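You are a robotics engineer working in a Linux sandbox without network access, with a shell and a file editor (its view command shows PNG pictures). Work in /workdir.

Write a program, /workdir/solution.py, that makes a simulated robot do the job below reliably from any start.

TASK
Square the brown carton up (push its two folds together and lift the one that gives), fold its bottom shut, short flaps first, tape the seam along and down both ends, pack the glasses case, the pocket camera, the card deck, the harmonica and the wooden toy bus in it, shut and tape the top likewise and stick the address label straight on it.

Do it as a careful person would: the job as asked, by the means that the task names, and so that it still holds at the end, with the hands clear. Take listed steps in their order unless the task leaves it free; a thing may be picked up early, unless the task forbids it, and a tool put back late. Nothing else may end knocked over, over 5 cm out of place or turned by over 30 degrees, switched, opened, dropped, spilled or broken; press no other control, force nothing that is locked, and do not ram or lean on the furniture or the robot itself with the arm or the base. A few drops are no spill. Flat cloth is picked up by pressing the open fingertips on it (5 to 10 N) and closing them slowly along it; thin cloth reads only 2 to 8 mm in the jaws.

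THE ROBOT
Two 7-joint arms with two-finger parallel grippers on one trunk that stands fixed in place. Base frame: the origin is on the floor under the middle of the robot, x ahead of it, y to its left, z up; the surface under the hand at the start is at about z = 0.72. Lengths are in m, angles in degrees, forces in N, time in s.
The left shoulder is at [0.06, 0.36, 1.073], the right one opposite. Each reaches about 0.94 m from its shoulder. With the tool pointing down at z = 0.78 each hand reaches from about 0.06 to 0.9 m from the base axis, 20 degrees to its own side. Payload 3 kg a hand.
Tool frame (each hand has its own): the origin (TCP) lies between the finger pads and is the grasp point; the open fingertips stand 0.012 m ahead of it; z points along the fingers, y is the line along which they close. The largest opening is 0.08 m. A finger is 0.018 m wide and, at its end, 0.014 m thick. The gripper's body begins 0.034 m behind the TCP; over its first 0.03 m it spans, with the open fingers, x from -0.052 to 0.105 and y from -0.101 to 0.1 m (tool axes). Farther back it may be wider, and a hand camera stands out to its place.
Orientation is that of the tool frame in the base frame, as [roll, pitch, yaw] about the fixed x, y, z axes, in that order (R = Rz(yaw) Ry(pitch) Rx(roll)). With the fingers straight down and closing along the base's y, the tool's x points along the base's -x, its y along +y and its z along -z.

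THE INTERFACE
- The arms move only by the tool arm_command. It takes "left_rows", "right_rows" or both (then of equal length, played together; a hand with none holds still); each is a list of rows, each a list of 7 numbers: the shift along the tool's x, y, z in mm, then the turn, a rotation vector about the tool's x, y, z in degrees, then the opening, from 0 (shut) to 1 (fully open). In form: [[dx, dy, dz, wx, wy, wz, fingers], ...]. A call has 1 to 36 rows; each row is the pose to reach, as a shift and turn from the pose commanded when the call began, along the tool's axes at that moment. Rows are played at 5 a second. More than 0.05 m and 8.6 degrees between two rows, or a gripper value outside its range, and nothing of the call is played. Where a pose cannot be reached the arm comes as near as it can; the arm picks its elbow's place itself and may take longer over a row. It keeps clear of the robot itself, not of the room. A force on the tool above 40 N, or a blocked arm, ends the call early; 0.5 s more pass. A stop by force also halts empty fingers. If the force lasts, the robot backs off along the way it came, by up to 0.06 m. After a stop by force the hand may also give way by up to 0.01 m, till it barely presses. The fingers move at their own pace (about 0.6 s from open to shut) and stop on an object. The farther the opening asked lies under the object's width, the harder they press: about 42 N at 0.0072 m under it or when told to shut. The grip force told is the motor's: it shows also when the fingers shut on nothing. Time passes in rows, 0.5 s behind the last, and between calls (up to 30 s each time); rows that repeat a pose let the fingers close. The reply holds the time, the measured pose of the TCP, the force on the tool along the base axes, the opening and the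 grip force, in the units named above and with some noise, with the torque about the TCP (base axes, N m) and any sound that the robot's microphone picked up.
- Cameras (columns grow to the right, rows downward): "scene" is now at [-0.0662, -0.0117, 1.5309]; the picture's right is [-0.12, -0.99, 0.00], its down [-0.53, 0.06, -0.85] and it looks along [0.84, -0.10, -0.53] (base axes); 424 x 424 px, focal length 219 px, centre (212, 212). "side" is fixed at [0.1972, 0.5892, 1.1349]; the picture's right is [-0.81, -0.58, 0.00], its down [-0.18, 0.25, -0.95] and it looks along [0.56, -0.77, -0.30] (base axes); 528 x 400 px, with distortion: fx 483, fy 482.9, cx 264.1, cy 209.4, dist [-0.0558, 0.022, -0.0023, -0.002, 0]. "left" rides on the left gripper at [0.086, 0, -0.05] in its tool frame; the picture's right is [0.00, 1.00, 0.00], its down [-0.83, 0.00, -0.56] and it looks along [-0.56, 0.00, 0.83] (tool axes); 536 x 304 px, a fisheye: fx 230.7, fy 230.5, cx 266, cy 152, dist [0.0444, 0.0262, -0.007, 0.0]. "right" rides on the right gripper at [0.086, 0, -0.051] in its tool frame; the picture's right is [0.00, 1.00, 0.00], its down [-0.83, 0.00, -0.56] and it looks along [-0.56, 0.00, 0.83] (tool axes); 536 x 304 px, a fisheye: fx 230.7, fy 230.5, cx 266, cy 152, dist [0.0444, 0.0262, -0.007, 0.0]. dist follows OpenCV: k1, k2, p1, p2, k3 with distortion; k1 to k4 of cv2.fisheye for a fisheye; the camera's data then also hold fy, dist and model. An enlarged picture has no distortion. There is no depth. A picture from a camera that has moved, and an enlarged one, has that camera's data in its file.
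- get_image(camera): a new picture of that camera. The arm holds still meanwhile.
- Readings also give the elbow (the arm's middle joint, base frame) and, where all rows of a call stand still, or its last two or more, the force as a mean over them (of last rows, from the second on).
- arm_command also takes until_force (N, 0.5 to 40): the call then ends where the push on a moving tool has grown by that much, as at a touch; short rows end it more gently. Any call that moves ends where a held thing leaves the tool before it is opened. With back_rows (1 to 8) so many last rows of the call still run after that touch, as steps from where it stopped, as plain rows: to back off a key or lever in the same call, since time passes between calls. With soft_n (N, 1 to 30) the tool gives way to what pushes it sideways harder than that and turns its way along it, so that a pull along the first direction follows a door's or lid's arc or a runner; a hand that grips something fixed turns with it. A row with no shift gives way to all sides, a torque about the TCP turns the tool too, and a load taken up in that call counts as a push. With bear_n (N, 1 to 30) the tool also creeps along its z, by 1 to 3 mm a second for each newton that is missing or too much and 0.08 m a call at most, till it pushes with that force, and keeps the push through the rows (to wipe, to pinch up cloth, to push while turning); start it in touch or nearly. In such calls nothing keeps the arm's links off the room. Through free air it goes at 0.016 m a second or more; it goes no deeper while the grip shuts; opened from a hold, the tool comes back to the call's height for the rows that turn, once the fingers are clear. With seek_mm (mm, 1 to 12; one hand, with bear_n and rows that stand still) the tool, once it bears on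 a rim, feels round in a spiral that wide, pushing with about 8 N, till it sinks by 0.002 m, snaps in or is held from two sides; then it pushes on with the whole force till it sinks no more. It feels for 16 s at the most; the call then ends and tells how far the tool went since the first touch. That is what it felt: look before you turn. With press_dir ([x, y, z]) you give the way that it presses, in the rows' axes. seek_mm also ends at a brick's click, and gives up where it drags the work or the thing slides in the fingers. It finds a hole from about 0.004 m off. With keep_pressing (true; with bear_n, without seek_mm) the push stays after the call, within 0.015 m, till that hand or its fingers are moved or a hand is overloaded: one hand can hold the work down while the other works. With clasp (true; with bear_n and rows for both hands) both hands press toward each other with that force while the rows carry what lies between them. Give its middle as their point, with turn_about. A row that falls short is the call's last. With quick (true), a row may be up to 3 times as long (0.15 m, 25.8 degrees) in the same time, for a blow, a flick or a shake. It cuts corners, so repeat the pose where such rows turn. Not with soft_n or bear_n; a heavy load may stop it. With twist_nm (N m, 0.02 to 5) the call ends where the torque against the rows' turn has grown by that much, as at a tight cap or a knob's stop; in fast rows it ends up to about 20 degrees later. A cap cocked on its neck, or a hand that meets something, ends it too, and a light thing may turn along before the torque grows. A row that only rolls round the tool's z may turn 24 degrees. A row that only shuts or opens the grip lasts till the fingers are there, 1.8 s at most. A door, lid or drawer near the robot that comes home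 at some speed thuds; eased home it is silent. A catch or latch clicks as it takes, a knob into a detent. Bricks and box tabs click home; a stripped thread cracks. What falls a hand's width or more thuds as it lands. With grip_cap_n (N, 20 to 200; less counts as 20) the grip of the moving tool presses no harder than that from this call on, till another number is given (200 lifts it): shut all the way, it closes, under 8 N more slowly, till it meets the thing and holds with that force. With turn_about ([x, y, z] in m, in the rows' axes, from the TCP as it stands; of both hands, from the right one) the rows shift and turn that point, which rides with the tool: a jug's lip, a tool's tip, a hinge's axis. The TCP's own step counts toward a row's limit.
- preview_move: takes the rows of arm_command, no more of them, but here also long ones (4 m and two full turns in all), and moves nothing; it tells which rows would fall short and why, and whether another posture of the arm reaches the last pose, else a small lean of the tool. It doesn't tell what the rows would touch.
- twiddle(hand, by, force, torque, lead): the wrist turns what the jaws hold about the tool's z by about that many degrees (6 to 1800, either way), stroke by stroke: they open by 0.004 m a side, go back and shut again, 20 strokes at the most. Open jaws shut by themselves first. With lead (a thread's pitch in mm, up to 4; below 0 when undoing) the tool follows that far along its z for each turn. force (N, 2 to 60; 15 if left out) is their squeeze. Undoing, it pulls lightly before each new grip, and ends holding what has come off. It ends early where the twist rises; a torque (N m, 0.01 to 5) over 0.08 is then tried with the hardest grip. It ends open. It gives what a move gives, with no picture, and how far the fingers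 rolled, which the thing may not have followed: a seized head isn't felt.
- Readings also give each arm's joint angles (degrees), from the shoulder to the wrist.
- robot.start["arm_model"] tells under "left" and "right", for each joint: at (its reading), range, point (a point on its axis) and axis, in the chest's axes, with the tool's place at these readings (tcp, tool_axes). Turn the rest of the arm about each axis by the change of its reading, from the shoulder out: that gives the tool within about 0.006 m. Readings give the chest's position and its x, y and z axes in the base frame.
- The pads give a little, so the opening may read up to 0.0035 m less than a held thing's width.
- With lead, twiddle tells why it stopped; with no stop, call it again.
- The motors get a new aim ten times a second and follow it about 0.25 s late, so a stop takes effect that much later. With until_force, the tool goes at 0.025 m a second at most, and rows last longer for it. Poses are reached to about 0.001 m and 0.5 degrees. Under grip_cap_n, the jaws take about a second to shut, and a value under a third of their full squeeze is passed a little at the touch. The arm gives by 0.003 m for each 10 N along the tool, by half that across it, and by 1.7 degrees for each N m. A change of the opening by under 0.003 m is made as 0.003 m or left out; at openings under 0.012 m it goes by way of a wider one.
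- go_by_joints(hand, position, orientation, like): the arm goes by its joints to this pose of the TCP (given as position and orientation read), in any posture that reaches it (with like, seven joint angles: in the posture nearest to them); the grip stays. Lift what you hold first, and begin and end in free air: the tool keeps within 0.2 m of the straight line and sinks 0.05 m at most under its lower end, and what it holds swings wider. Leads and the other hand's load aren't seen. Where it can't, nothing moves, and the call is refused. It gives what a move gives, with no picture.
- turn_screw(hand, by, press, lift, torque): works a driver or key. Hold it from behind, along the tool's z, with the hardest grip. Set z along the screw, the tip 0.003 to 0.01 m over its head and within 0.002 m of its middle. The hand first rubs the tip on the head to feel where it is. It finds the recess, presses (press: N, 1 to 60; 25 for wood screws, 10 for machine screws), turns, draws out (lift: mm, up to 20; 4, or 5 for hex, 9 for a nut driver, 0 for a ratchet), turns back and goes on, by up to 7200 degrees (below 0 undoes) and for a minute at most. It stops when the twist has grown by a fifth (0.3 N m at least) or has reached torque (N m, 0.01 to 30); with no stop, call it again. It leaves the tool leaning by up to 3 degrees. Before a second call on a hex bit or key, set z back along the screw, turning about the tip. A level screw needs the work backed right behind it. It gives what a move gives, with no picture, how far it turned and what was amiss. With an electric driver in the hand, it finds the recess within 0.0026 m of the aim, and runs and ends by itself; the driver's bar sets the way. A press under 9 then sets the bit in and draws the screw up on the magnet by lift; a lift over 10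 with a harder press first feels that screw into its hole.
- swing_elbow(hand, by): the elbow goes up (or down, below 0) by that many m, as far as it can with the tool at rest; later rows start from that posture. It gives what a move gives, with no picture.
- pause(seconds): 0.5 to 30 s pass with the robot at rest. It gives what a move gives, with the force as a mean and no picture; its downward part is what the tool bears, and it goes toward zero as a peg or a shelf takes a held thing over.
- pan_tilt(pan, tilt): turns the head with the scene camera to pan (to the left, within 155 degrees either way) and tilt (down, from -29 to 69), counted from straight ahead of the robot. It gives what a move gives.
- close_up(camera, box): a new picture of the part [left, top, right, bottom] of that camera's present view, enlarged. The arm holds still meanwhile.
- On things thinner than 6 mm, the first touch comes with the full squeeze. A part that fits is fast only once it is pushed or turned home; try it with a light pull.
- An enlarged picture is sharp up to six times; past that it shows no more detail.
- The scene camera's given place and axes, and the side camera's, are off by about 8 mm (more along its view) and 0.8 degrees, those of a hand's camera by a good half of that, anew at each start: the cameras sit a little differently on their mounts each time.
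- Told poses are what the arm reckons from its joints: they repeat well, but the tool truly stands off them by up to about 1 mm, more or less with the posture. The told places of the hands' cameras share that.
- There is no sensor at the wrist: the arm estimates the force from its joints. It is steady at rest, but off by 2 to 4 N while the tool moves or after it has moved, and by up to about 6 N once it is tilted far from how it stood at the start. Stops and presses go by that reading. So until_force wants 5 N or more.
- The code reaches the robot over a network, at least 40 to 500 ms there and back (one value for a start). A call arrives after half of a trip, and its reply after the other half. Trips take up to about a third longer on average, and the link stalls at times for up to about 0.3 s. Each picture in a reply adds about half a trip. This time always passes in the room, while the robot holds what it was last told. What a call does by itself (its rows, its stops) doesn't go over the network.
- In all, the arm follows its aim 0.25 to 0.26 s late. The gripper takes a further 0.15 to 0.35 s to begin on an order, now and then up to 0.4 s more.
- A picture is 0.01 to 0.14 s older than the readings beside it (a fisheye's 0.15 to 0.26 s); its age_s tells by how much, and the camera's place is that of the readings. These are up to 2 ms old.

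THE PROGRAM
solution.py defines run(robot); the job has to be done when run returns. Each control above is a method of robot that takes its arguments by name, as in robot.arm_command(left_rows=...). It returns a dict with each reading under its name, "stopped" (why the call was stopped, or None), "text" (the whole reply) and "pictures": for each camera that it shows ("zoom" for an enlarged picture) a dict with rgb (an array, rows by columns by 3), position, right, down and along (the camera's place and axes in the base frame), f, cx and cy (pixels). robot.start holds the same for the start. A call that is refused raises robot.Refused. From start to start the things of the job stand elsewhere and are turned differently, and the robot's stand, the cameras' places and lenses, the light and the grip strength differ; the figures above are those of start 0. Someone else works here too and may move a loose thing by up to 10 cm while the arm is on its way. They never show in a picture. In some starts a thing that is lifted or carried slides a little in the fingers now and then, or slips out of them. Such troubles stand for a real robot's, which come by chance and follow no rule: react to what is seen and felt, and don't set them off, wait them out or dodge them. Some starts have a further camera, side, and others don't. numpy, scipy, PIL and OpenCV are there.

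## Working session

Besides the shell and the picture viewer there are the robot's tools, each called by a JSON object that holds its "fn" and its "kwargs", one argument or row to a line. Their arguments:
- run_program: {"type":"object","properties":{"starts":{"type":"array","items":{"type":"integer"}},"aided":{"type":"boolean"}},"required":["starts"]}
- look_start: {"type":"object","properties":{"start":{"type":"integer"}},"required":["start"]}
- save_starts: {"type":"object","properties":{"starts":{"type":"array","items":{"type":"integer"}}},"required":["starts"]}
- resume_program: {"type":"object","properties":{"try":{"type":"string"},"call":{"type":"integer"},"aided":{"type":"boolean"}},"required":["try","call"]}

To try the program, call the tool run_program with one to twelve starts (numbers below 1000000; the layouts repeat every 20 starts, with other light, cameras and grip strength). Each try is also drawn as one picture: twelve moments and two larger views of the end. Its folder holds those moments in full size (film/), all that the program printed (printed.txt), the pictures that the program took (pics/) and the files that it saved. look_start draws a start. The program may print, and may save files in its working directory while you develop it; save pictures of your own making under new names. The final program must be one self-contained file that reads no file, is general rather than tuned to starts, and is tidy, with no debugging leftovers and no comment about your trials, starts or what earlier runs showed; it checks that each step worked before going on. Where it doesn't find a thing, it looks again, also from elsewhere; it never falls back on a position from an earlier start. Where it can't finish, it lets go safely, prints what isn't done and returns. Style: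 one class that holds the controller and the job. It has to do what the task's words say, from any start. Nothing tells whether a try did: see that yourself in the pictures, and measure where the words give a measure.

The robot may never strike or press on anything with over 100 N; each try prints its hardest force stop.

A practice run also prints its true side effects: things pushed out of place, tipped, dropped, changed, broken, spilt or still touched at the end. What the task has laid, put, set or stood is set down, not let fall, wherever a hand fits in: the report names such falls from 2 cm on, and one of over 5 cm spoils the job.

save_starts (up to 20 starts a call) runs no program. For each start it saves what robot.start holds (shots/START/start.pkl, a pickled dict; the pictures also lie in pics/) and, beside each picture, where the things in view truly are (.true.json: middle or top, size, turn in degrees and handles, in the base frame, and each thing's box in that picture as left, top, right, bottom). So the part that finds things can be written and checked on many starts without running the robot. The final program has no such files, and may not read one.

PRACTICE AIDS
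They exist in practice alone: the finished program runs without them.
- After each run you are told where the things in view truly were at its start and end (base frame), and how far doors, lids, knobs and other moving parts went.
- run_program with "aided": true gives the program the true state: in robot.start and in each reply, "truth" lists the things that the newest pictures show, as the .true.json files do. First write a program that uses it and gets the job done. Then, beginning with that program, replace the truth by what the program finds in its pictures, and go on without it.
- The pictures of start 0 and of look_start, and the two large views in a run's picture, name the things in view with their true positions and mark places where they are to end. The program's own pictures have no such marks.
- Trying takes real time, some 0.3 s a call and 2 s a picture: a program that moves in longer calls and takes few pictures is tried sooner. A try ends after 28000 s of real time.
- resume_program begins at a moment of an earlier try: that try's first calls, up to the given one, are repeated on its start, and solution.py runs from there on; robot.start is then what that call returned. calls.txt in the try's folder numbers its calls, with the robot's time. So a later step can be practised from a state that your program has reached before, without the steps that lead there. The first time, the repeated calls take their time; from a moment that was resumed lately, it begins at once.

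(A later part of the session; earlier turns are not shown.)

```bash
        for x, left, right, z, yaw, tilt in ((0.66, 0.31, -0.24, 1.0, 0, 12), (0.72, 0.33, -0.29, 0.99, -80, 5),
                                             (0.65, 0.31, -0.27, 0.94, 0, 32), (0.69, 0.25, -0.25, 0.98, 75, 18)):
            self.move(*[(np.array([x, self.board[1] + y, z]), grasp_turn(yaw * SIDE[hand], tilt), 1.0)
                        for hand, y in zip(HANDS, (left, right))])
            self.settle()
            views += [self.look(hand) for hand in HANDS]
        self.study(views)

    def study(self, views):
        self.board, self.floor, self.carton, self.camera_error, share = calibrate(views, self.board, self.floor)
        views = [corrected(view, self.camera_error[view["camera"]]) for view in views[1:]]
        for name in [*GOODS, "tape gun", "label"]:
            self.find(name, views, self.board, (0.26, 0.55))

    def find(self, name, views, centre, reach):
        place = find_thing(views, name, centre, reach, self.floor, self.carton_solids())
        if place is not None:
            self.places[name] = place
        return place is not None

    def carton_solids(self):
        return carton_body(self.form, self.carton, self.floor)

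    def carton_top(self):
        return self.floor + (2 * WALL_SHORT if self.form == "lying" else MIDDLE[self.form] + CREASE_LONG + FLAP)

    def crease(self, height=CREASE_LONG):
        """The point over the carton's middle that is level with its upper creases."""
        return at(self.carton, self.floor + MIDDLE[self.form] + height)

    def viewpoint(self, hand):
        return at(self.carton, self.carton_top() + 0.1) + [-0.02, 0.17 * SIDE[hand], 0], rz(-90 * SIDE[hand]) @ DOWN, 1.0

    def see_carton(self):
        """Look at the carton with both hands and the head, and bring its form and values up to date."""
        self.move(*map(self.viewpoint, HANDS))
        self.settle()
        views = [self.look(hand) for hand in HANDS] + [self.look("scene", at(self.carton, self.floor + 0.1), 0.56)]
        self.judge_carton(views)
        return views

    def judge_carton(self, views):
        raise NotImplementedError

    def near(self, place, distance=0.025, angle=7):
        return np.linalg.norm(self.carton[:2] - place[:2]) < distance and abs(wrap(self.carton[2] - place[2])) < angle

    def face(self, direction):
        """Of the two ways along the carton, reckon with the one nearer to a direction."""
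        if cos(self.carton[2] - direction) < 0:
            self.carton[4:] = np.roll(self.carton[4:], 2)
        self.carton[2] = wrap(self.carton[2], direction)
        return heading(self.carton[2]), heading(self.carton[2] + 90)

    # Squaring up and turning over.

    def square_up(self):
        self.see_carton()
        self.until(lambda: self.carton[3] > 78, self.push_folds)

    def push_folds(self):
        """Push the two folds together, lift the right one, and bend the walls past square for a while."""
        corner, axes = self.carton[3], rz(self.carton[2])
        table = np.array([(2, 31, 0, 0, 0, 0), (5, 28, 0, 0, 0, 0), (10, 22, 1, 0, 0, 0), (17, 18, 2, 0, 0, 3),
                          (25, 14, 3, 0.008, 0, 8), (35, 11, 3, 0.025, 0, 16), (45, 10, 3, 0.045, 8, 25),
                          (55, 10, 3, 0.065, 16, 33), (65, 11, 3, 0.085, 25, 40), (75, 12, 3, 0.095, 32, 44),
                          (86, 12, 3, 0.095, 35, 45)])
        first = [np.interp(corner, table[:, 0], column) for column in table.T]
        fold = at(self.carton, 0) + axes @ [-0.037, HALF_LONG + HALF_SHORT * cos(corner) + first[3], 0]

        def fingers(angle, push, lift, slide, left_lean, right_lean):
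            """Both shut hands at a corner angle, with a push along the short wall and a lift across it."""
            force = np.array([0, push * cos(angle) + lift * sin(angle), lift * cos(angle) - push * sin(angle)])
            left_turn, right_turn = rx(-left_lean) @ rz(-90) @ DOWN, rx(-right_lean) @ rz(90) @ DOWN
            stop = force[1] * np.interp(angle, [25, 35, 86, 87], [1, 0.6, 0.3, 0]) / 1800
            away = np.interp(angle, [87, 95, 135], [0, 0.012, 0.12])
            left = np.array([0, 0.009 + 0.004 * sin(2 * left_lean) - stop + away, 0.012 * cos(left_lean)
                             + 0.009 * sin(left_lean) + np.interp(angle, [25, 50], [0.002, 0.006]) + 1.5 * away])
            right = (np.array([0, -2 * (HALF_LONG + HALF_SHORT * cos(angle)), CARD + 2 * HALF_SHORT * sin(angle)])
                     + right_turn @ [0.009 + 0.003 * sin(min(angle, 90)), 0, -0.0045] + force / [1800, 1800, 3000])
            return [(at(fold, self.floor) + axes @ (p - [0, slide, 0]), axes @ turn, 0.0)
                    for p, turn in ((left, left_turn), (right, right_turn))]

        def beside():
            return [moved(pose, axes @ [0, 0.011 * SIDE[hand], 0])
                    for hand, pose in zip(HANDS, fingers(corner, 0, 0, *first[3:]))]

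        self.move(*[moved(pose, UP * 0.05) for pose in beside()])
        self.move(*[moved(pose, UP * 0.003) for pose in beside()], step=0.01, until_force=12)
        if corner < 5:
            self.move(*[[moved(pose, UP * -0.005)] * 3 for pose in beside()], step=0.002)
            self.touch_floor()
        self.move(*beside())
        self.move(*fingers(*first), step=0.0025)
        rest = table[table[:, 0] > corner + 1]
        self.move_together([fingers(*row) for row in tween([first, *rest], 36 * len(rest) // 10)])
        self.move_together([fingers(angle, np.interp(angle, [86, 100, 120, 135], [12, 10, 5, 2]), 3, *table[-1, 3:])
                            for angle in range(89, 136, 2)])
        self.wait(30)
        self.move(right=[fingers(angle, 0, 0, *table[-1, 3:])[1] for angle in range(130, 79, -5)])
        self.shift("right", [0, -0.03, 0.04])
        self.carton[:2], self.carton[3] = (fold + axes @ [0.037, -table[-1, 3] - HALF_LONG, 0])[:2], 88

    def touch_floor(self):
        """Take the board's height from the fingertips that are pressed on it."""
        felt = [self.measured(hand)[0][2] - 0.012 for hand in HANDS if self.force(hand)[2] > 4]
        if felt:
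            self.floor = float(np.mean(felt))

    def roll(self, direction, half, height, angles, place, form):
        """Clasp the carton between the open hands, roll it about the line between them and set it down."""
        def clasp(centre, direction, angle, standoff):
            slope, poses = 12 * np.clip(cos(angle) / cos(45), -1, 1), []
            spoke = about(heading(direction), angle) @ -UP
            for hand in HANDS:
                inward = -SIDE[hand] * heading(direction)
                reach = half + standoff + 0.012 * cos(slope) + 0.009 * sin(slope)
                poses.append((centre - inward * reach, frame(inward * cos(slope) + spoke * sin(slope),
                                                             inward * sin(slope) - spoke * cos(slope)), 0.9))
            return poses

        first, last = angles
        start, lifted, squeeze = at(self.carton, self.floor + height), self.floor + 0.191, -0.0065
        middle = WALL_SHORT if self.form == "lying" else MIDDLE[self.form]
        final = wrap(place[2], 90, 90)
        end = at(place, self.floor + MIDDLE[form]) + about(heading(final), last - first) @ UP * (height - middle)
        self.move_together([clasp(at(start, lifted + 0.08), direction, max(first, -90), 0.06),
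                            clasp(at(start, lifted + 0.01), direction, first, 0.04)])
        self.move(*clasp(start, direction, first, 0.02), step=0.02)
        self.move(*clasp(start, direction, first, squeeze), step=0.004)
        self.wait()
        if min(self.force(hand) @ heading(direction) * SIDE[hand] for hand in HANDS) < 4:
            raise RuntimeError("the carton is not between the hands")
        self.move(*clasp(at(start, lifted), direction, first, squeeze), step=0.02)
        self.move_together([clasp(at(row, lifted), *row[2:], squeeze) for row in tween(
            [(*start[:2], direction, first), (*end[:2], final, last)], (last - first) // 6)], turn=8.5)
        self.move(*clasp(end + UP * 0.007, final, last, squeeze), step=0.02)
        self.move(*clasp(end, final, last, squeeze), step=0.002)
        self.move(*clasp(end, final, last, 0.02), step=0.006)
        self.form, self.carton = form, np.r_[place, self.carton[3], 0, 0, 0, 0]
        self.move(*clasp(at(end, self.carton_top() + 0.04), final, last, 0.06))

    def stand_up(self):
        self.until(lambda: self.form == "inverted",
                   lambda: self.roll(self.carton[2] + 90, WALL_LONG + CARD / 2, 0.111, (-45, 45), FOLD_PLACE, "inverted"))

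    def turn_over(self):
        self.see_carton()
        self.face(0)
        self.until(lambda: self.form == "upright",
                   lambda: self.roll(self.carton[2] + 90, WALL_SHORT + CARD / 2, 0.111, (-180, 0), FLIP_PLACE, "upright"))

    def turn_to(self, place):
        self.until(lambda: self.near(place), lambda: self.swing(place))

    def swing(self, place):
        """Pinch a standing flap and carry the carton round by it, or drag it when it is packed."""
        self.face(60 if place is TAPE_PLACE else 30)
        by_long = abs(self.carton[[4, 6]]).max() < 20 or self.carton[[5, 7]].max() > 30
        side = wrap(self.carton[2] + 90, 240) if by_long else wrap(self.carton[2], 120)
        turned = wrap(place[2] - self.carton[2])
        radius, height = (WALL_SHORT, CREASE_LONG) if by_long else (WALL_LONG, CREASE_SHORT)
        fold = self.carton[4 + round((side - self.carton[2] - 90) / 90) % 4]
        lift = 0.0 if self.packed else 0.04 if self.form == "inverted" else 0.012
        start, end = self.crease(height), at(place, self.crease(height)[2])

        def pinch(part, opening, fold=0.0, raised=0.0):
            direction = side + turned * part
            position = (start + (end - start) * part + heading(direction) * (radius - 0.065 * sin(fold))
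                        + UP * (0.065 * cos(fold) + raised))
            return position, rz(direction - (270 if by_long else 90)) @ DOWN, opening

        wide = 0.45 + abs(fold) / 140
        self.move(self.parked("left"), pinch(0, wide, fold, 0.08))
        self.move(right=pinch(0, wide, fold), step=0.02, until_force=10)
        self.move(right=[pinch(0, wide / 2 * (1 - k / 8), fold * (1 - k / 8)) for k in range(9)] + [pinch(0, 0.0)] * 4,
                  grip_cap_n=20)
        self.move(right=pinch(0, 0.0, 0, lift), step=0.012)
        self.move(right=[pinch(part, 0.0, 0, lift) for part in np.linspace(0, 1, 19)])
        self.move(right=pinch(1, 0.0), step=0.007)
        self.move(right=[pinch(1, 0.2)] * 3 + [pinch(1, 0.2 + 0.05 * k, fold * k / 6) for k in range(1, 7)])
        self.shift("right", UP * 0.06)
        self.carton[:3] = *place[:2], self.carton[2] + turned

    # Flaps.

    def fold_short_flaps(self):
        self.until(lambda: self.carton[[5, 7]].min() > 72, self.press_short_flaps)

    def press_short_flaps(self):
        """One finger of each hand folds a short flap and holds it well inside, so that it stays down."""
        along, across = self.face(90)

        def fingers(inward, height):
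            poses = []
            for hand in HANDS:
                out = along * SIDE[hand]
                turn = frame(-out * sin(15) - UP * cos(15),
                             across * cos(15) + (out * cos(15) - UP * sin(15)) * sin(15))
                tip = self.crease(CREASE_SHORT) + out * (HALF_LONG - inward) + UP * height - across * 0.005
                poses.append((tip - turn @ [0, -0.047 * np.sign(turn[:, 1] @ out), 0.012], turn, 1.0))
            return poses

        self.move(*fingers(-0.04, 0.12))
        self.move(*fingers(-0.025, 0.058), step=0.02, until_force=10)
        self.move_together([fingers(*row) for row in tween(
            [(-0.025, 0.058), (-0.012, 0.056), (0.002, 0.055), (0.017, 0.05), (0.028, 0.04), (0.034, 0.028),
             (0.038, 0.014), (0.038, 0.002), (0.038, -0.008)], 16)])
        deep = [(0.037, -0.022), (0.035, -0.027), (0.034, -0.03)] if self.packed else [(0.037, -0.025), (0.031, -0.035)]
        self.move_together([fingers(*key) for key in deep], step=0.0035)
        self.wait(30 if self.packed else 15)
        self.move(*fingers(0.03, 0.11), step=0.03)
        self.carton[[5, 7]] = 85

    def spread_long_flaps(self):
        self.until(lambda: self.carton[[4, 6]].max() < -22, self.bend_long_flaps)

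    def bend_long_flaps(self):
        """Bend the long flaps outward by their edges, to make room for the hand."""
        along, across = self.face(0)

        def fingers(angle, standoff=0.0):
            poses = []
            for hand in HANDS:
                out, turn = across * SIDE[hand], grasp_turn(self.carton[2] + 90 * SIDE[hand], 55)
                edge = (self.crease() - along * 0.03 * SIDE[hand] + out * (HALF_SHORT + FLAP * sin(angle))
                        + UP * FLAP * cos(angle))
                poses.append((edge + turn @ [0.009 + standoff, 0, 0.005], turn, 0.0))
            return poses

        start = max(-self.carton[[4, 6]].max(), 0)
        self.move(*[moved(pose, UP * 0.04) for pose in fingers(start, 0.015)])
        self.move_together([fingers(start, 0.015)] + [fingers(angle) for angle in np.linspace(start, 68, 13)])
        self.wait()
        self.move_together([fingers(angle, 0.003) for angle in range(68, 15, -10)] + [fingers(15, 0.03)])
        self.carton[[4, 6]] = -36

    def fold_long_flaps(self):
        self.until(lambda: self.carton[[4, 6]].min() > 82, self.press_long_flaps, self.see_held_carton)

    def press_long_flaps(self):
        """Fold both long flaps at once; the left hand ends astride the seam and holds them shut."""
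        along, across = self.face(0)
        turns = {"left": grasp_turn(self.carton[2] + 135, 45), "right": grasp_turn(self.carton[2] + 115, -48)}

        def finger(hand, offset, radius, angle, press, opening=0.0):
            out = across * SIDE[hand]
            normal = out * cos(angle) + UP * sin(angle)
            point = (self.crease() + along * offset + out * (WALL_SHORT - radius * sin(angle))
                     + UP * radius * cos(angle) + normal * CARD / 2)
            return touching(point, normal, turns[hand], press, opening)

        def fingers(angle, press):
            return (finger("left", -0.045, 0.068, angle, press),
                    finger("right", -0.035, np.interp(angle, [50, 90], [0.068, 0.045]), angle, press))

        start = min(self.carton[[4, 6]].min() - 4, 0)
        self.move(*[moved(pose, UP * 0.11) for pose in fingers(start, -0.022)])
        self.move(*fingers(start, -0.022), step=0.02)
        self.move_together([fingers(angle, np.interp(angle, [-20, 0, 30, 80, 90], [-0.006, 0, 0.002, 0.002, 0.004]))
                            for angle in np.linspace(start, 90, int((90 - start) / 4))])
        self.move(left=[finger("left", -0.045 - 0.006 * k, 0.068 + 0.0027 * k, 90, 0.004, 0.125 * k) for k in range(1, 6)])
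        self.shift("right", [0, -0.03, 0.05])
        self.shift("left", UP * -0.004)
        self.carton[4:] = 90

    def far_viewpoint(self):
        along, across = self.face(0)
        return self.crease() + along * 0.13 - across * 0.1 + UP * 0.1, rz(self.carton[2] + 160) @ DOWN, 1.0

    def see_held_carton(self):
        """Look at the carton with the right hand from two places while the left holds it."""
        if self.force("left")[2] < 5:
            return self.see_carton()
        views = []
        for pose in (moved(self.viewpoint("right"), [-0.02, -0.02, -0.05]), self.far_viewpoint()):
            self.move(right=pose)
            self.wait()
            views.append(self.look("right"))
        views += [self.look("left"), self.look("scene", at(self.carton, self.floor + 0.1), 0.56)]
        self.judge_carton(views)
        return views

    # Tape.

    def tape_seam(self):
        home = self.take_gun()
        try:
            self.draw_tape()
        finally:
            self.put_gun_back(home)
        self.check_tape()

    def take_gun(self):
        """Take the tape gun by its handle, and return the pose in which it lay."""
        def grip():
            place = self.places["tape gun"]
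            return at(place, self.floor + GUN_GRIP_HEIGHT), grasp_turn(place[2], -20), 0.7

        for _ in range(4):
            self.move(right=(at(self.places["tape gun"], 1.02) + [0, 0.12, 0], grasp_turn(70, 10), 1.0))
            self.approach("right", "tape gun", grip, 0.12)
            try:
                self.move(right=moved(grip(), UP * 0.012), step=0.02, until_force=10)
                self.move(right=grip(), step=0.003)
                self.set_fingers("right", 0.0, 6, grip_cap_n=200)
                self.shift("right", UP * 0.04, step=0.01)
                if 0.015 < self.gap("right") < 0.03:
                    return grip()
            except RuntimeError as trouble:
                print("Trying again:", trouble)
            self.move(right=[moved(grip(), UP * 0.01), moved(grip(), UP * 0.12)], step=0.02)
        raise RuntimeError("no hold on the tape gun")

    def gun_pose(self, along, height, tilt, aside=0.0):
        """The right hand's pose with the roller so far toward the robot from the top's middle, and so high."""
        travel = -heading(self.carton[2])
        handle, blade = travel * sin(tilt) - UP * cos(tilt), -travel * cos(tilt) - UP * sin(tilt)
        gun = np.column_stack([handle, blade, np.cross(handle, blade)])
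        roller = self.crease(CREASE_LONG + CARD / 2) + travel * along + UP * height + [0, -aside, 0]
        return roller - gun @ GUN_ROLLER, gun @ grasp_turn(0, -20), 0.0

    def roll_gun(self, keys, step=0.006):
        poses = []
        for a, b in zip(keys, keys[1:]):
            count = int(np.ceil(max(np.hypot(b[0] - a[0], b[1] - a[1]) / step, abs(b[2] - a[2]) / 3)))
            poses += [self.gun_pose(*row) for row in tween([a, b], count)]
        self.move(right=poses)

    def draw_tape(self):
        """Roll one strip up the far end, along the seam and down the near end, where it is cut."""
        along, across = self.face(0)
        tail = -0.0425 if self.packed else -0.05
        self.move(right=[moved(self.pose["right"], [-0.02, 0.02, 0.2]), self.gun_pose(-0.13, 0.08, -25, 0.15),
                         self.gun_pose(-0.14, 0.03, 0)])
        self.see_gun()
        self.roll_gun([(-0.14, 0.03, 0), (-0.133, tail, 10)], 0.015)
        self.roll_gun([(-0.133, tail, 10), (-0.115, tail, 10)], 0.003)
        self.roll_gun([(-0.115, tail, 10), (-0.115, -0.005, 10), (-0.117, 0.004, 10), (-0.113, 0.008, 5),
                       (-0.105, 0.008, 0), (-0.01, 0.008, -10)])
        hold = touching(self.crease(CREASE_LONG + CARD / 2) + across * 0.055, UP, grasp_turn(self.carton[2] + 95, 50),
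                        0.005, 0.9)
        self.move(left=[moved(self.pose["left"], UP * 0.025), moved(hold, UP * 0.025)])
        self.move(left=hold, step=0.005)
        self.roll_gun([(-0.01, 0.008, -10), (0.07, 0.008, -20), (0.108, 0.008, -35), (0.113, 0.008, -55),
                       (0.122, 0.007, -62), (0.128, 0, -66), (0.128, -0.008, -68), (0.119, -0.01, -68)])
        self.roll_gun([(0.119, -0.01, -68), (0.119, tail, -68)])
        self.roll_gun([(0.119, tail, -68), (0.135, tail, -68)])
        self.roll_gun([(0.135, tail, -68), (0.135, 0.03, -55), (0.13, 0.09, -35)], 0.02)
        self.move(right=self.gun_pose(0.08, 0.09, -35, 0.15))
        self.move(left=[moved(hold, [0, 0.03, 0.05]), self.parked("left")])

    def see_gun(self):
        self.wait()
        return self.look("scene", self.pose["right"][0] - UP * 0.1, 0.4)

    def put_gun_back(self, home):
        self.move(right=[moved(home, [-0.02, 0.02, 0.24], 0.0), moved(home, UP * 0.1, 0.0)])
        self.move(right=moved(home, UP * 0.02, 0.0), step=0.02)
        self.move(right=moved(home, UP * 0.001, 0.0), step=0.004)
        self.set_fingers("right", 0.7)
        self.move(right=[moved(home, [-0.02, 0, 0.12]), moved(home, [-0.02, 0.1, 0.27])])

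    def check_tape(self):
        self.move(right=self.far_viewpoint())
        self.wait()
        return [self.look("right"), self.look("scene", self.crease(0.03), 0.32)]

    # The goods.

    def obstacles(self, but):
        return self.carton_solids() + [solid for name, place in self.places.items() if name != but
                                       for solid in obstacle(name, place, self.floor)]

    def approach(self, hand, name, grasp, distance):
        """Look for a thing from here, then from just before its grasp, till it is found where it was."""
        views = []
        for _ in range(4):
            self.wait()
            views, before = views[-1:] + [self.look(hand)], self.places[name]
            if not self.find(name, views, before, 0.22) or np.linalg.norm(self.places[name][:2] - before[:2]) > 0.012:
                views = views[-1:]
                if not self.find(name, views, before, 0.22):
                    self.search(name)
                    views = []
            elif len(views) > 1:
                return
            pose = grasp()
            self.move_hand(hand, moved(pose, -pose[1][:, 2] * distance / 2 + UP * distance / 2))
        raise RuntimeError("the %s is not where it was seen" % name)

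    def search(self, name):
        raise RuntimeError("the %s is not in sight" % name)

    def plan_grasp(self, hand, name, place, obstacles, spot=None):
        """The most upright clear grasp in reach, as the pose at any place near this one; or None."""
        good, options = GOODS[name], []
        opening = min(1.0, (good["size"][1] + 0.03) / 0.08)
        points = edge_points(hand_solids(opening))
        leans = sorted({0, 4, -4, 8, -8, good["lean"], -good["lean"]}, key=abs)
        tilts, skews = ([15], [0]) if hand == "right" else ([15, 0, 30, 45, -20], [0, 12, -12, 24, -24])
        for flip in (0, 180):
            for lean in leans:
                for tilt in tilts:
                    options += [(abs(lean) + abs(tilt - 15) / 4 + abs(skew) / 2, flip + skew, tilt, lean) for skew in skews]
        for _, yaw, tilt, lean in sorted(options):
            height = max(good["grasp"], 0.003 - (points @ grasp_turn(0, tilt, lean)[2]).min())

            def pose(place, base=place[2]):
                direction = wrap(place[2], base) + yaw
                offset = heading(direction) * 0.017 * sin(tilt) * (hand == "left")
                return at(place, self.floor + height) + offset, grasp_turn(direction, tilt, lean), opening

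            if self.is_free(hand, pose(place), points, obstacles):
                return pose
        return None

    def is_free(self, hand, pose, points, obstacles):
        """Whether a hand reaches a pose from above without meeting anything."""
        position, turn, _ = pose
        if abs(split_turn(hand, turn)[3] + 30 * SIDE[hand]) > 155:
            return False
        for height in (0, 0.03, 0.07):
            length, wrist = stretch(hand, position + UP * height, turn)
            if (length > 0.705 or clearance(wrist[None], obstacles) < 0.075
                    or clearance(points @ turn.T + position + UP * height, obstacles) < 0.004):
                return False
        return True

    def pick(self, hand, name):
        """Grasp one of the goods and lift it; returns the grasp's pose."""
        def grasp():
            plan = self.plan_grasp(hand, name, self.places[name], self.obstacles(name))
            if plan is None:
                raise RuntimeError("no clear grasp on the " + name)
            return plan(self.places[name])

        pose = grasp()
        self.move_hand(hand, (at(pose[0], self.floor + 0.26), grasp_turn(split_turn(hand, pose[1])[3], 15), 1.0))
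        self.approach(hand, name, grasp, 0.11)
        pose = grasp()
        self.move_hand(hand, moved(pose, UP * 0.055))
        self.move_hand(hand, pose, step=0.01, until_force=10)
        self.set_fingers(hand, 0.0, 7, grip_cap_n=20)
        self.shift(hand, UP * 0.06, step=0.012)
        if abs(self.gap(hand) - GOODS[name]["size"][1]) > 0.012:
            self.move_hand(hand, moved(pose, UP * 0.002, 0.0), step=0.012, until_force=10)
            raise RuntimeError("no proper hold on the " + name)
        return pose

    def bring_over(self, name):
        """The left hand sets a thing down where the right hand can take it."""
        obstacles, (length, width, _) = self.obstacles(name), GOODS[name]["size"]
        plan = self.plan_grasp("left", name, self.places[name], obstacles)
        if plan is None:
            raise RuntimeError("the %s is out of reach" % name)
        front = self.board[0] - self.board[3] / 2 + width / 2 + 0.008
        spots = [np.array([front + x, y, 90.0]) for x in np.arange(0, 0.2, 0.01) for y in np.arange(0.0, 0.2, 0.01)]
        for spot in sorted(spots, key=lambda spot: np.hypot(spot[0] - 0.58, spot[1] - 0.09)):
            if (clearance(edge_points(obstacle(name, spot, self.floor + 0.002)), obstacles) > 0.02
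                    and self.plan_grasp("right", name, spot, obstacles)):
                break
        else:
            raise RuntimeError("no room to hand the %s over" % name)
        position, turn, opening = self.pick("left", name)
        direction = np.degrees(np.arctan2(-turn[1, 0], -turn[0, 0]))
        swing = rz(wrap(spot[2] - np.degrees(np.arctan2(turn[1, 1], turn[0, 1])) + 90))
        end = at(spot, position[2] + 0.001) + swing @ at(position[:2] - self.places[name][:2], 0), swing @ turn, 0.0
        self.move(left=moved(end, UP * 0.06))
        self.move(left=moved(end, UP * 0.008), step=0.012, until_force=12)
        self.move(left=end, step=0.004)
        self.set_fingers("left", opening)
        self.shift("left", UP * 0.08)
        self.places[name] = spot

    def pack(self, name):
        def attempt():
            if not self.plan_grasp("right", name, self.places[name], self.obstacles(name)):
                self.move(right=self.parked("right"))
                self.bring_over(name)
            self.move(left=moved(self.parked("left"), [0, 0.16, -0.08]))
            self.lay_in(name, self.pick("right", name)[0][2] - self.floor)

        self.until(lambda: name in self.packed, attempt, tries=5)

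    def lay_in(self, name, grasp_height):
        """Lay the held thing across the carton; those that lie at its ends are tipped in and pushed home."""
        good, along = GOODS[name], self.face(90)[0]
        tip, laid = good["tip"], good["laid"] + grasp_height - good["grasp"]

        def inside(lean, height, opening, offset=0.0):
            position = self.crease(CARD - CREASE_SHORT) + along * (offset - 0.0785 * sin(lean)) + UP * height
            return position, rz(self.carton[2] - 90) @ rx(-lean) @ ry(15) @ DOWN, opening

        self.shift("right", UP * 0.03)
        self.see_held(name)
        self.move(right=[(at(self.pose["right"][0], inside(0, 0.25, 0)[0][2]), *self.pose["right"][1:]),
                         inside(0, 0.25, 0.0), inside(0, 0.2, 0.0)])
        self.move(right=inside(0, max(laid + 0.012, 0.08), 0.0), step=0.015, until_force=12)
        self.move(right=inside(tip, laid + 0.012, 0.0), step=0.012, turn=4)
        self.move(right=inside(tip, laid, 0.0), step=0.004)
        opening = min(1.0, (self.gap("right") + 0.013) / 0.08)
        self.set_fingers("right", opening)
        self.packed.append(name)
        del self.places[name]
        self.move(right=inside(tip, laid + 0.03, opening), step=0.015)
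        if tip:
            end = -np.sign(tip)
            self.move(right=[inside(0, 0.085, opening)] + [inside(0, 0.085, 0.0)] * 3 + [inside(11 * end, 0.06, 0.0)])
            self.move(right=inside(11 * end, 0.031, 0.0), step=0.008)
            self.move(right=[inside(11 * end * (1 - k), 0.031, k, 0.002 * end * k) for k in np.linspace(0.1, 1, 10)])
            self.move(right=[inside(0, 0.031, 1.0, 0.002 * end), inside(0, 0.085, 0.8)])
        self.move(right=inside(0, 0.16, 0.8), step=0.025)
        self.see_inside()
        self.move(right=inside(0, 0.25, 1.0))

    def see_held(self, name):
        self.wait()
        return self.look("right")

    def see_inside(self):
        self.wait()
        return self.look("right")

    # The label.

    def stick_label(self):
        self.see_carton()
        self.peel_label()
        self.lay_label()
        self.check_label()

    def label_pose(self, hinge, direction, angle, gap, depth=0.019):
        """The right hand with its lower finger under the label's end, bent up by an angle about a hinge."""
        turn = rz(direction) @ ry(-33) @ rz(90) @ DOWN
        edge = (hinge + (UP * sin(angle) - heading(direction) * cos(angle)) * LABEL_LENGTH / 3
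                - heading(direction + 90) * LABEL_PINCH)
        return edge + turn[:, 2] * (depth - 0.012) + turn[:, 1] * np.sign(turn[2, 1]) * gap / 2, turn, gap / 0.08

    def peel_label(self):
        """Get a finger under the label's free end, bend it up, pinch it and lift the label off."""
        def pose(angle=0.0, gap=0.04):
            place = self.places["label"]
            hinge = at(place, self.floor + LABEL_HEIGHT) - heading(place[2]) * (LABEL_LENGTH / 6)
            return self.label_pose(hinge, place[2], angle, gap, 0.017)

        self.move(self.parked("left"), (at(self.places["label"], 1.0) - [0.1, 0, 0], grasp_turn(60, 0), 1.0))
        self.approach("right", "label", pose, 0.12)
        back = heading(self.places["label"][2]) * -0.012
        self.move(right=moved(pose(), back + UP * 0.04))
        self.move(right=moved(pose(), back - UP * 0.004), step=0.01, until_force=10)
        self.move(right=moved(pose(), UP * -0.004), step=0.004)
        self.move(right=[pose(angle, np.interp(angle, [0, 30, 57], [0.04, 0.025, 0.013]))
                         for angle in np.linspace(0, 57, 11)])
        self.move(right=[pose(57, gap) for gap in (0.009, 0.005, 0.002, 0, 0, 0, 0)], grip_cap_n=20)
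        self.shift("right", UP * 0.04, step=0.005)
        self.shift("right", [-0.03, 0, 0.12], step=0.012)

    def lay_label(self):
        """Lay the label along one top flap, far end first, and press it down all over."""
        along, across = self.face(0)
        direction = self.carton[2]
        centre = self.crease(CREASE_LONG + CARD / 2) - along * 0.025 + across * 0.04

        def pose(angle, gap=0.0):
            hinge = (centre + along * LABEL_LENGTH / 2 + UP * 0.001
                     + (UP * sin(angle) - along * cos(angle)) * LABEL_LENGTH * 2 / 3)
            return self.label_pose(hinge, direction, 57, gap)

        def finger(offset, aside, lean):
            return touching(centre + along * offset + across * aside, UP, grasp_turn(direction + 95, lean), 0.003)

        self.move(right=moved(pose(65), UP * 0.04))
        self.see_held("label")
        self.move(right=moved(pose(65), UP * 0.01), step=0.01)
        self.move(right=[pose(angle) for angle in np.linspace(65, 0, 15)])
        hold = finger(0.047, 0.022, 65)
        self.move(left=[moved(hold, across * 0.08 + UP * 0.1), moved(hold, UP * 0.02)])
        self.move(left=hold, step=0.004)
        self.move(right=[pose(0, gap) for gap in (0.013, 0.013, 0.013, 0.02, 0.02)])
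        self.shift("right", self.pose["right"][1][:, 2] * -0.04, step=0.004)
        self.move(right=[moved(self.pose["right"], [0, -0.1, 0.08]), self.parked("right")])
        for offset in (0.038, 0.0, -0.038):
            press = finger(offset, 0.0, 45)
            self.move(left=[moved(self.pose["left"], UP * 0.025), moved(press, UP * 0.025)])
            self.move(left=[press] * 3, step=0.005)
        self.shift("left", UP * 0.06)

    def check_label(self):
        self.see_carton()


def run(robot):
    CartonJob(robot).run()
E
sed -i 's/^LABEL_LENGTH, LABEL_WIDTH, LABEL_HEIGHT = .*/LABEL_LENGTH, LABEL_WIDTH, LABEL_HEIGHT, LABEL_PINCH = 0.114, 0.076, 0.075, 0.022/' w/src/a_head.py
python - <<'E'
p='/workdir/w/src/c_vision.py'; s=open(p).read()
s=s.replace('''def find_thing(''','''def calibrate(views, board, floor):
    """Fit the board, the flat carton and the cameras' errors together.

    Returns the board's values and height, the carton's values, the errors and the share that agrees.
    """
    grid, green = mean_plan(views, board, (0.25, 0.5), floor + 0.008, lambda view: view["green"], 0.004)
    flat, _ = best_place(grid, 1 - green, green, 2 * (CREASE_LONG + FLAP), 2 * (HALF_LONG + HALF_SHORT),
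                         board[2] + np.arange(-30, 31, 3))

    def model(values):
        return [placed([block(values[3], values[4], -0.009, 0)], at(values, values[5]), rz(values[2])),
                carton_body("lying", [*values[6:9], 2.0], values[5])]

    def errors(values):
        return dict(zip(CAMERAS, values[9:].reshape(3, 6)))

    spread = np.r_[0.02, 0.02, 2, 0.02, 0.02, 0.02, 0.02, 0.02, 3, np.repeat([0.005, 0.5, 0.005, 0.5, 0.012, 0.8], 3)]
    values, share = fit(views, model, np.r_[board, floor + 0.005, flat, np.zeros(18)], spread,
                        (0.025, 0.018, 0.012, 0.008, 0.005, 0.003, 0.002), inside_green=1,
                        lens=lambda values, view: corrected(view, errors(values)[view["camera"]]))
    return values[:5], values[5], np.r_[values[6:9], 2.0, np.zeros(4)], errors(values), share


def find_thing(''')
open(p,'w').write(s)
E
```

```text
(no output)
```

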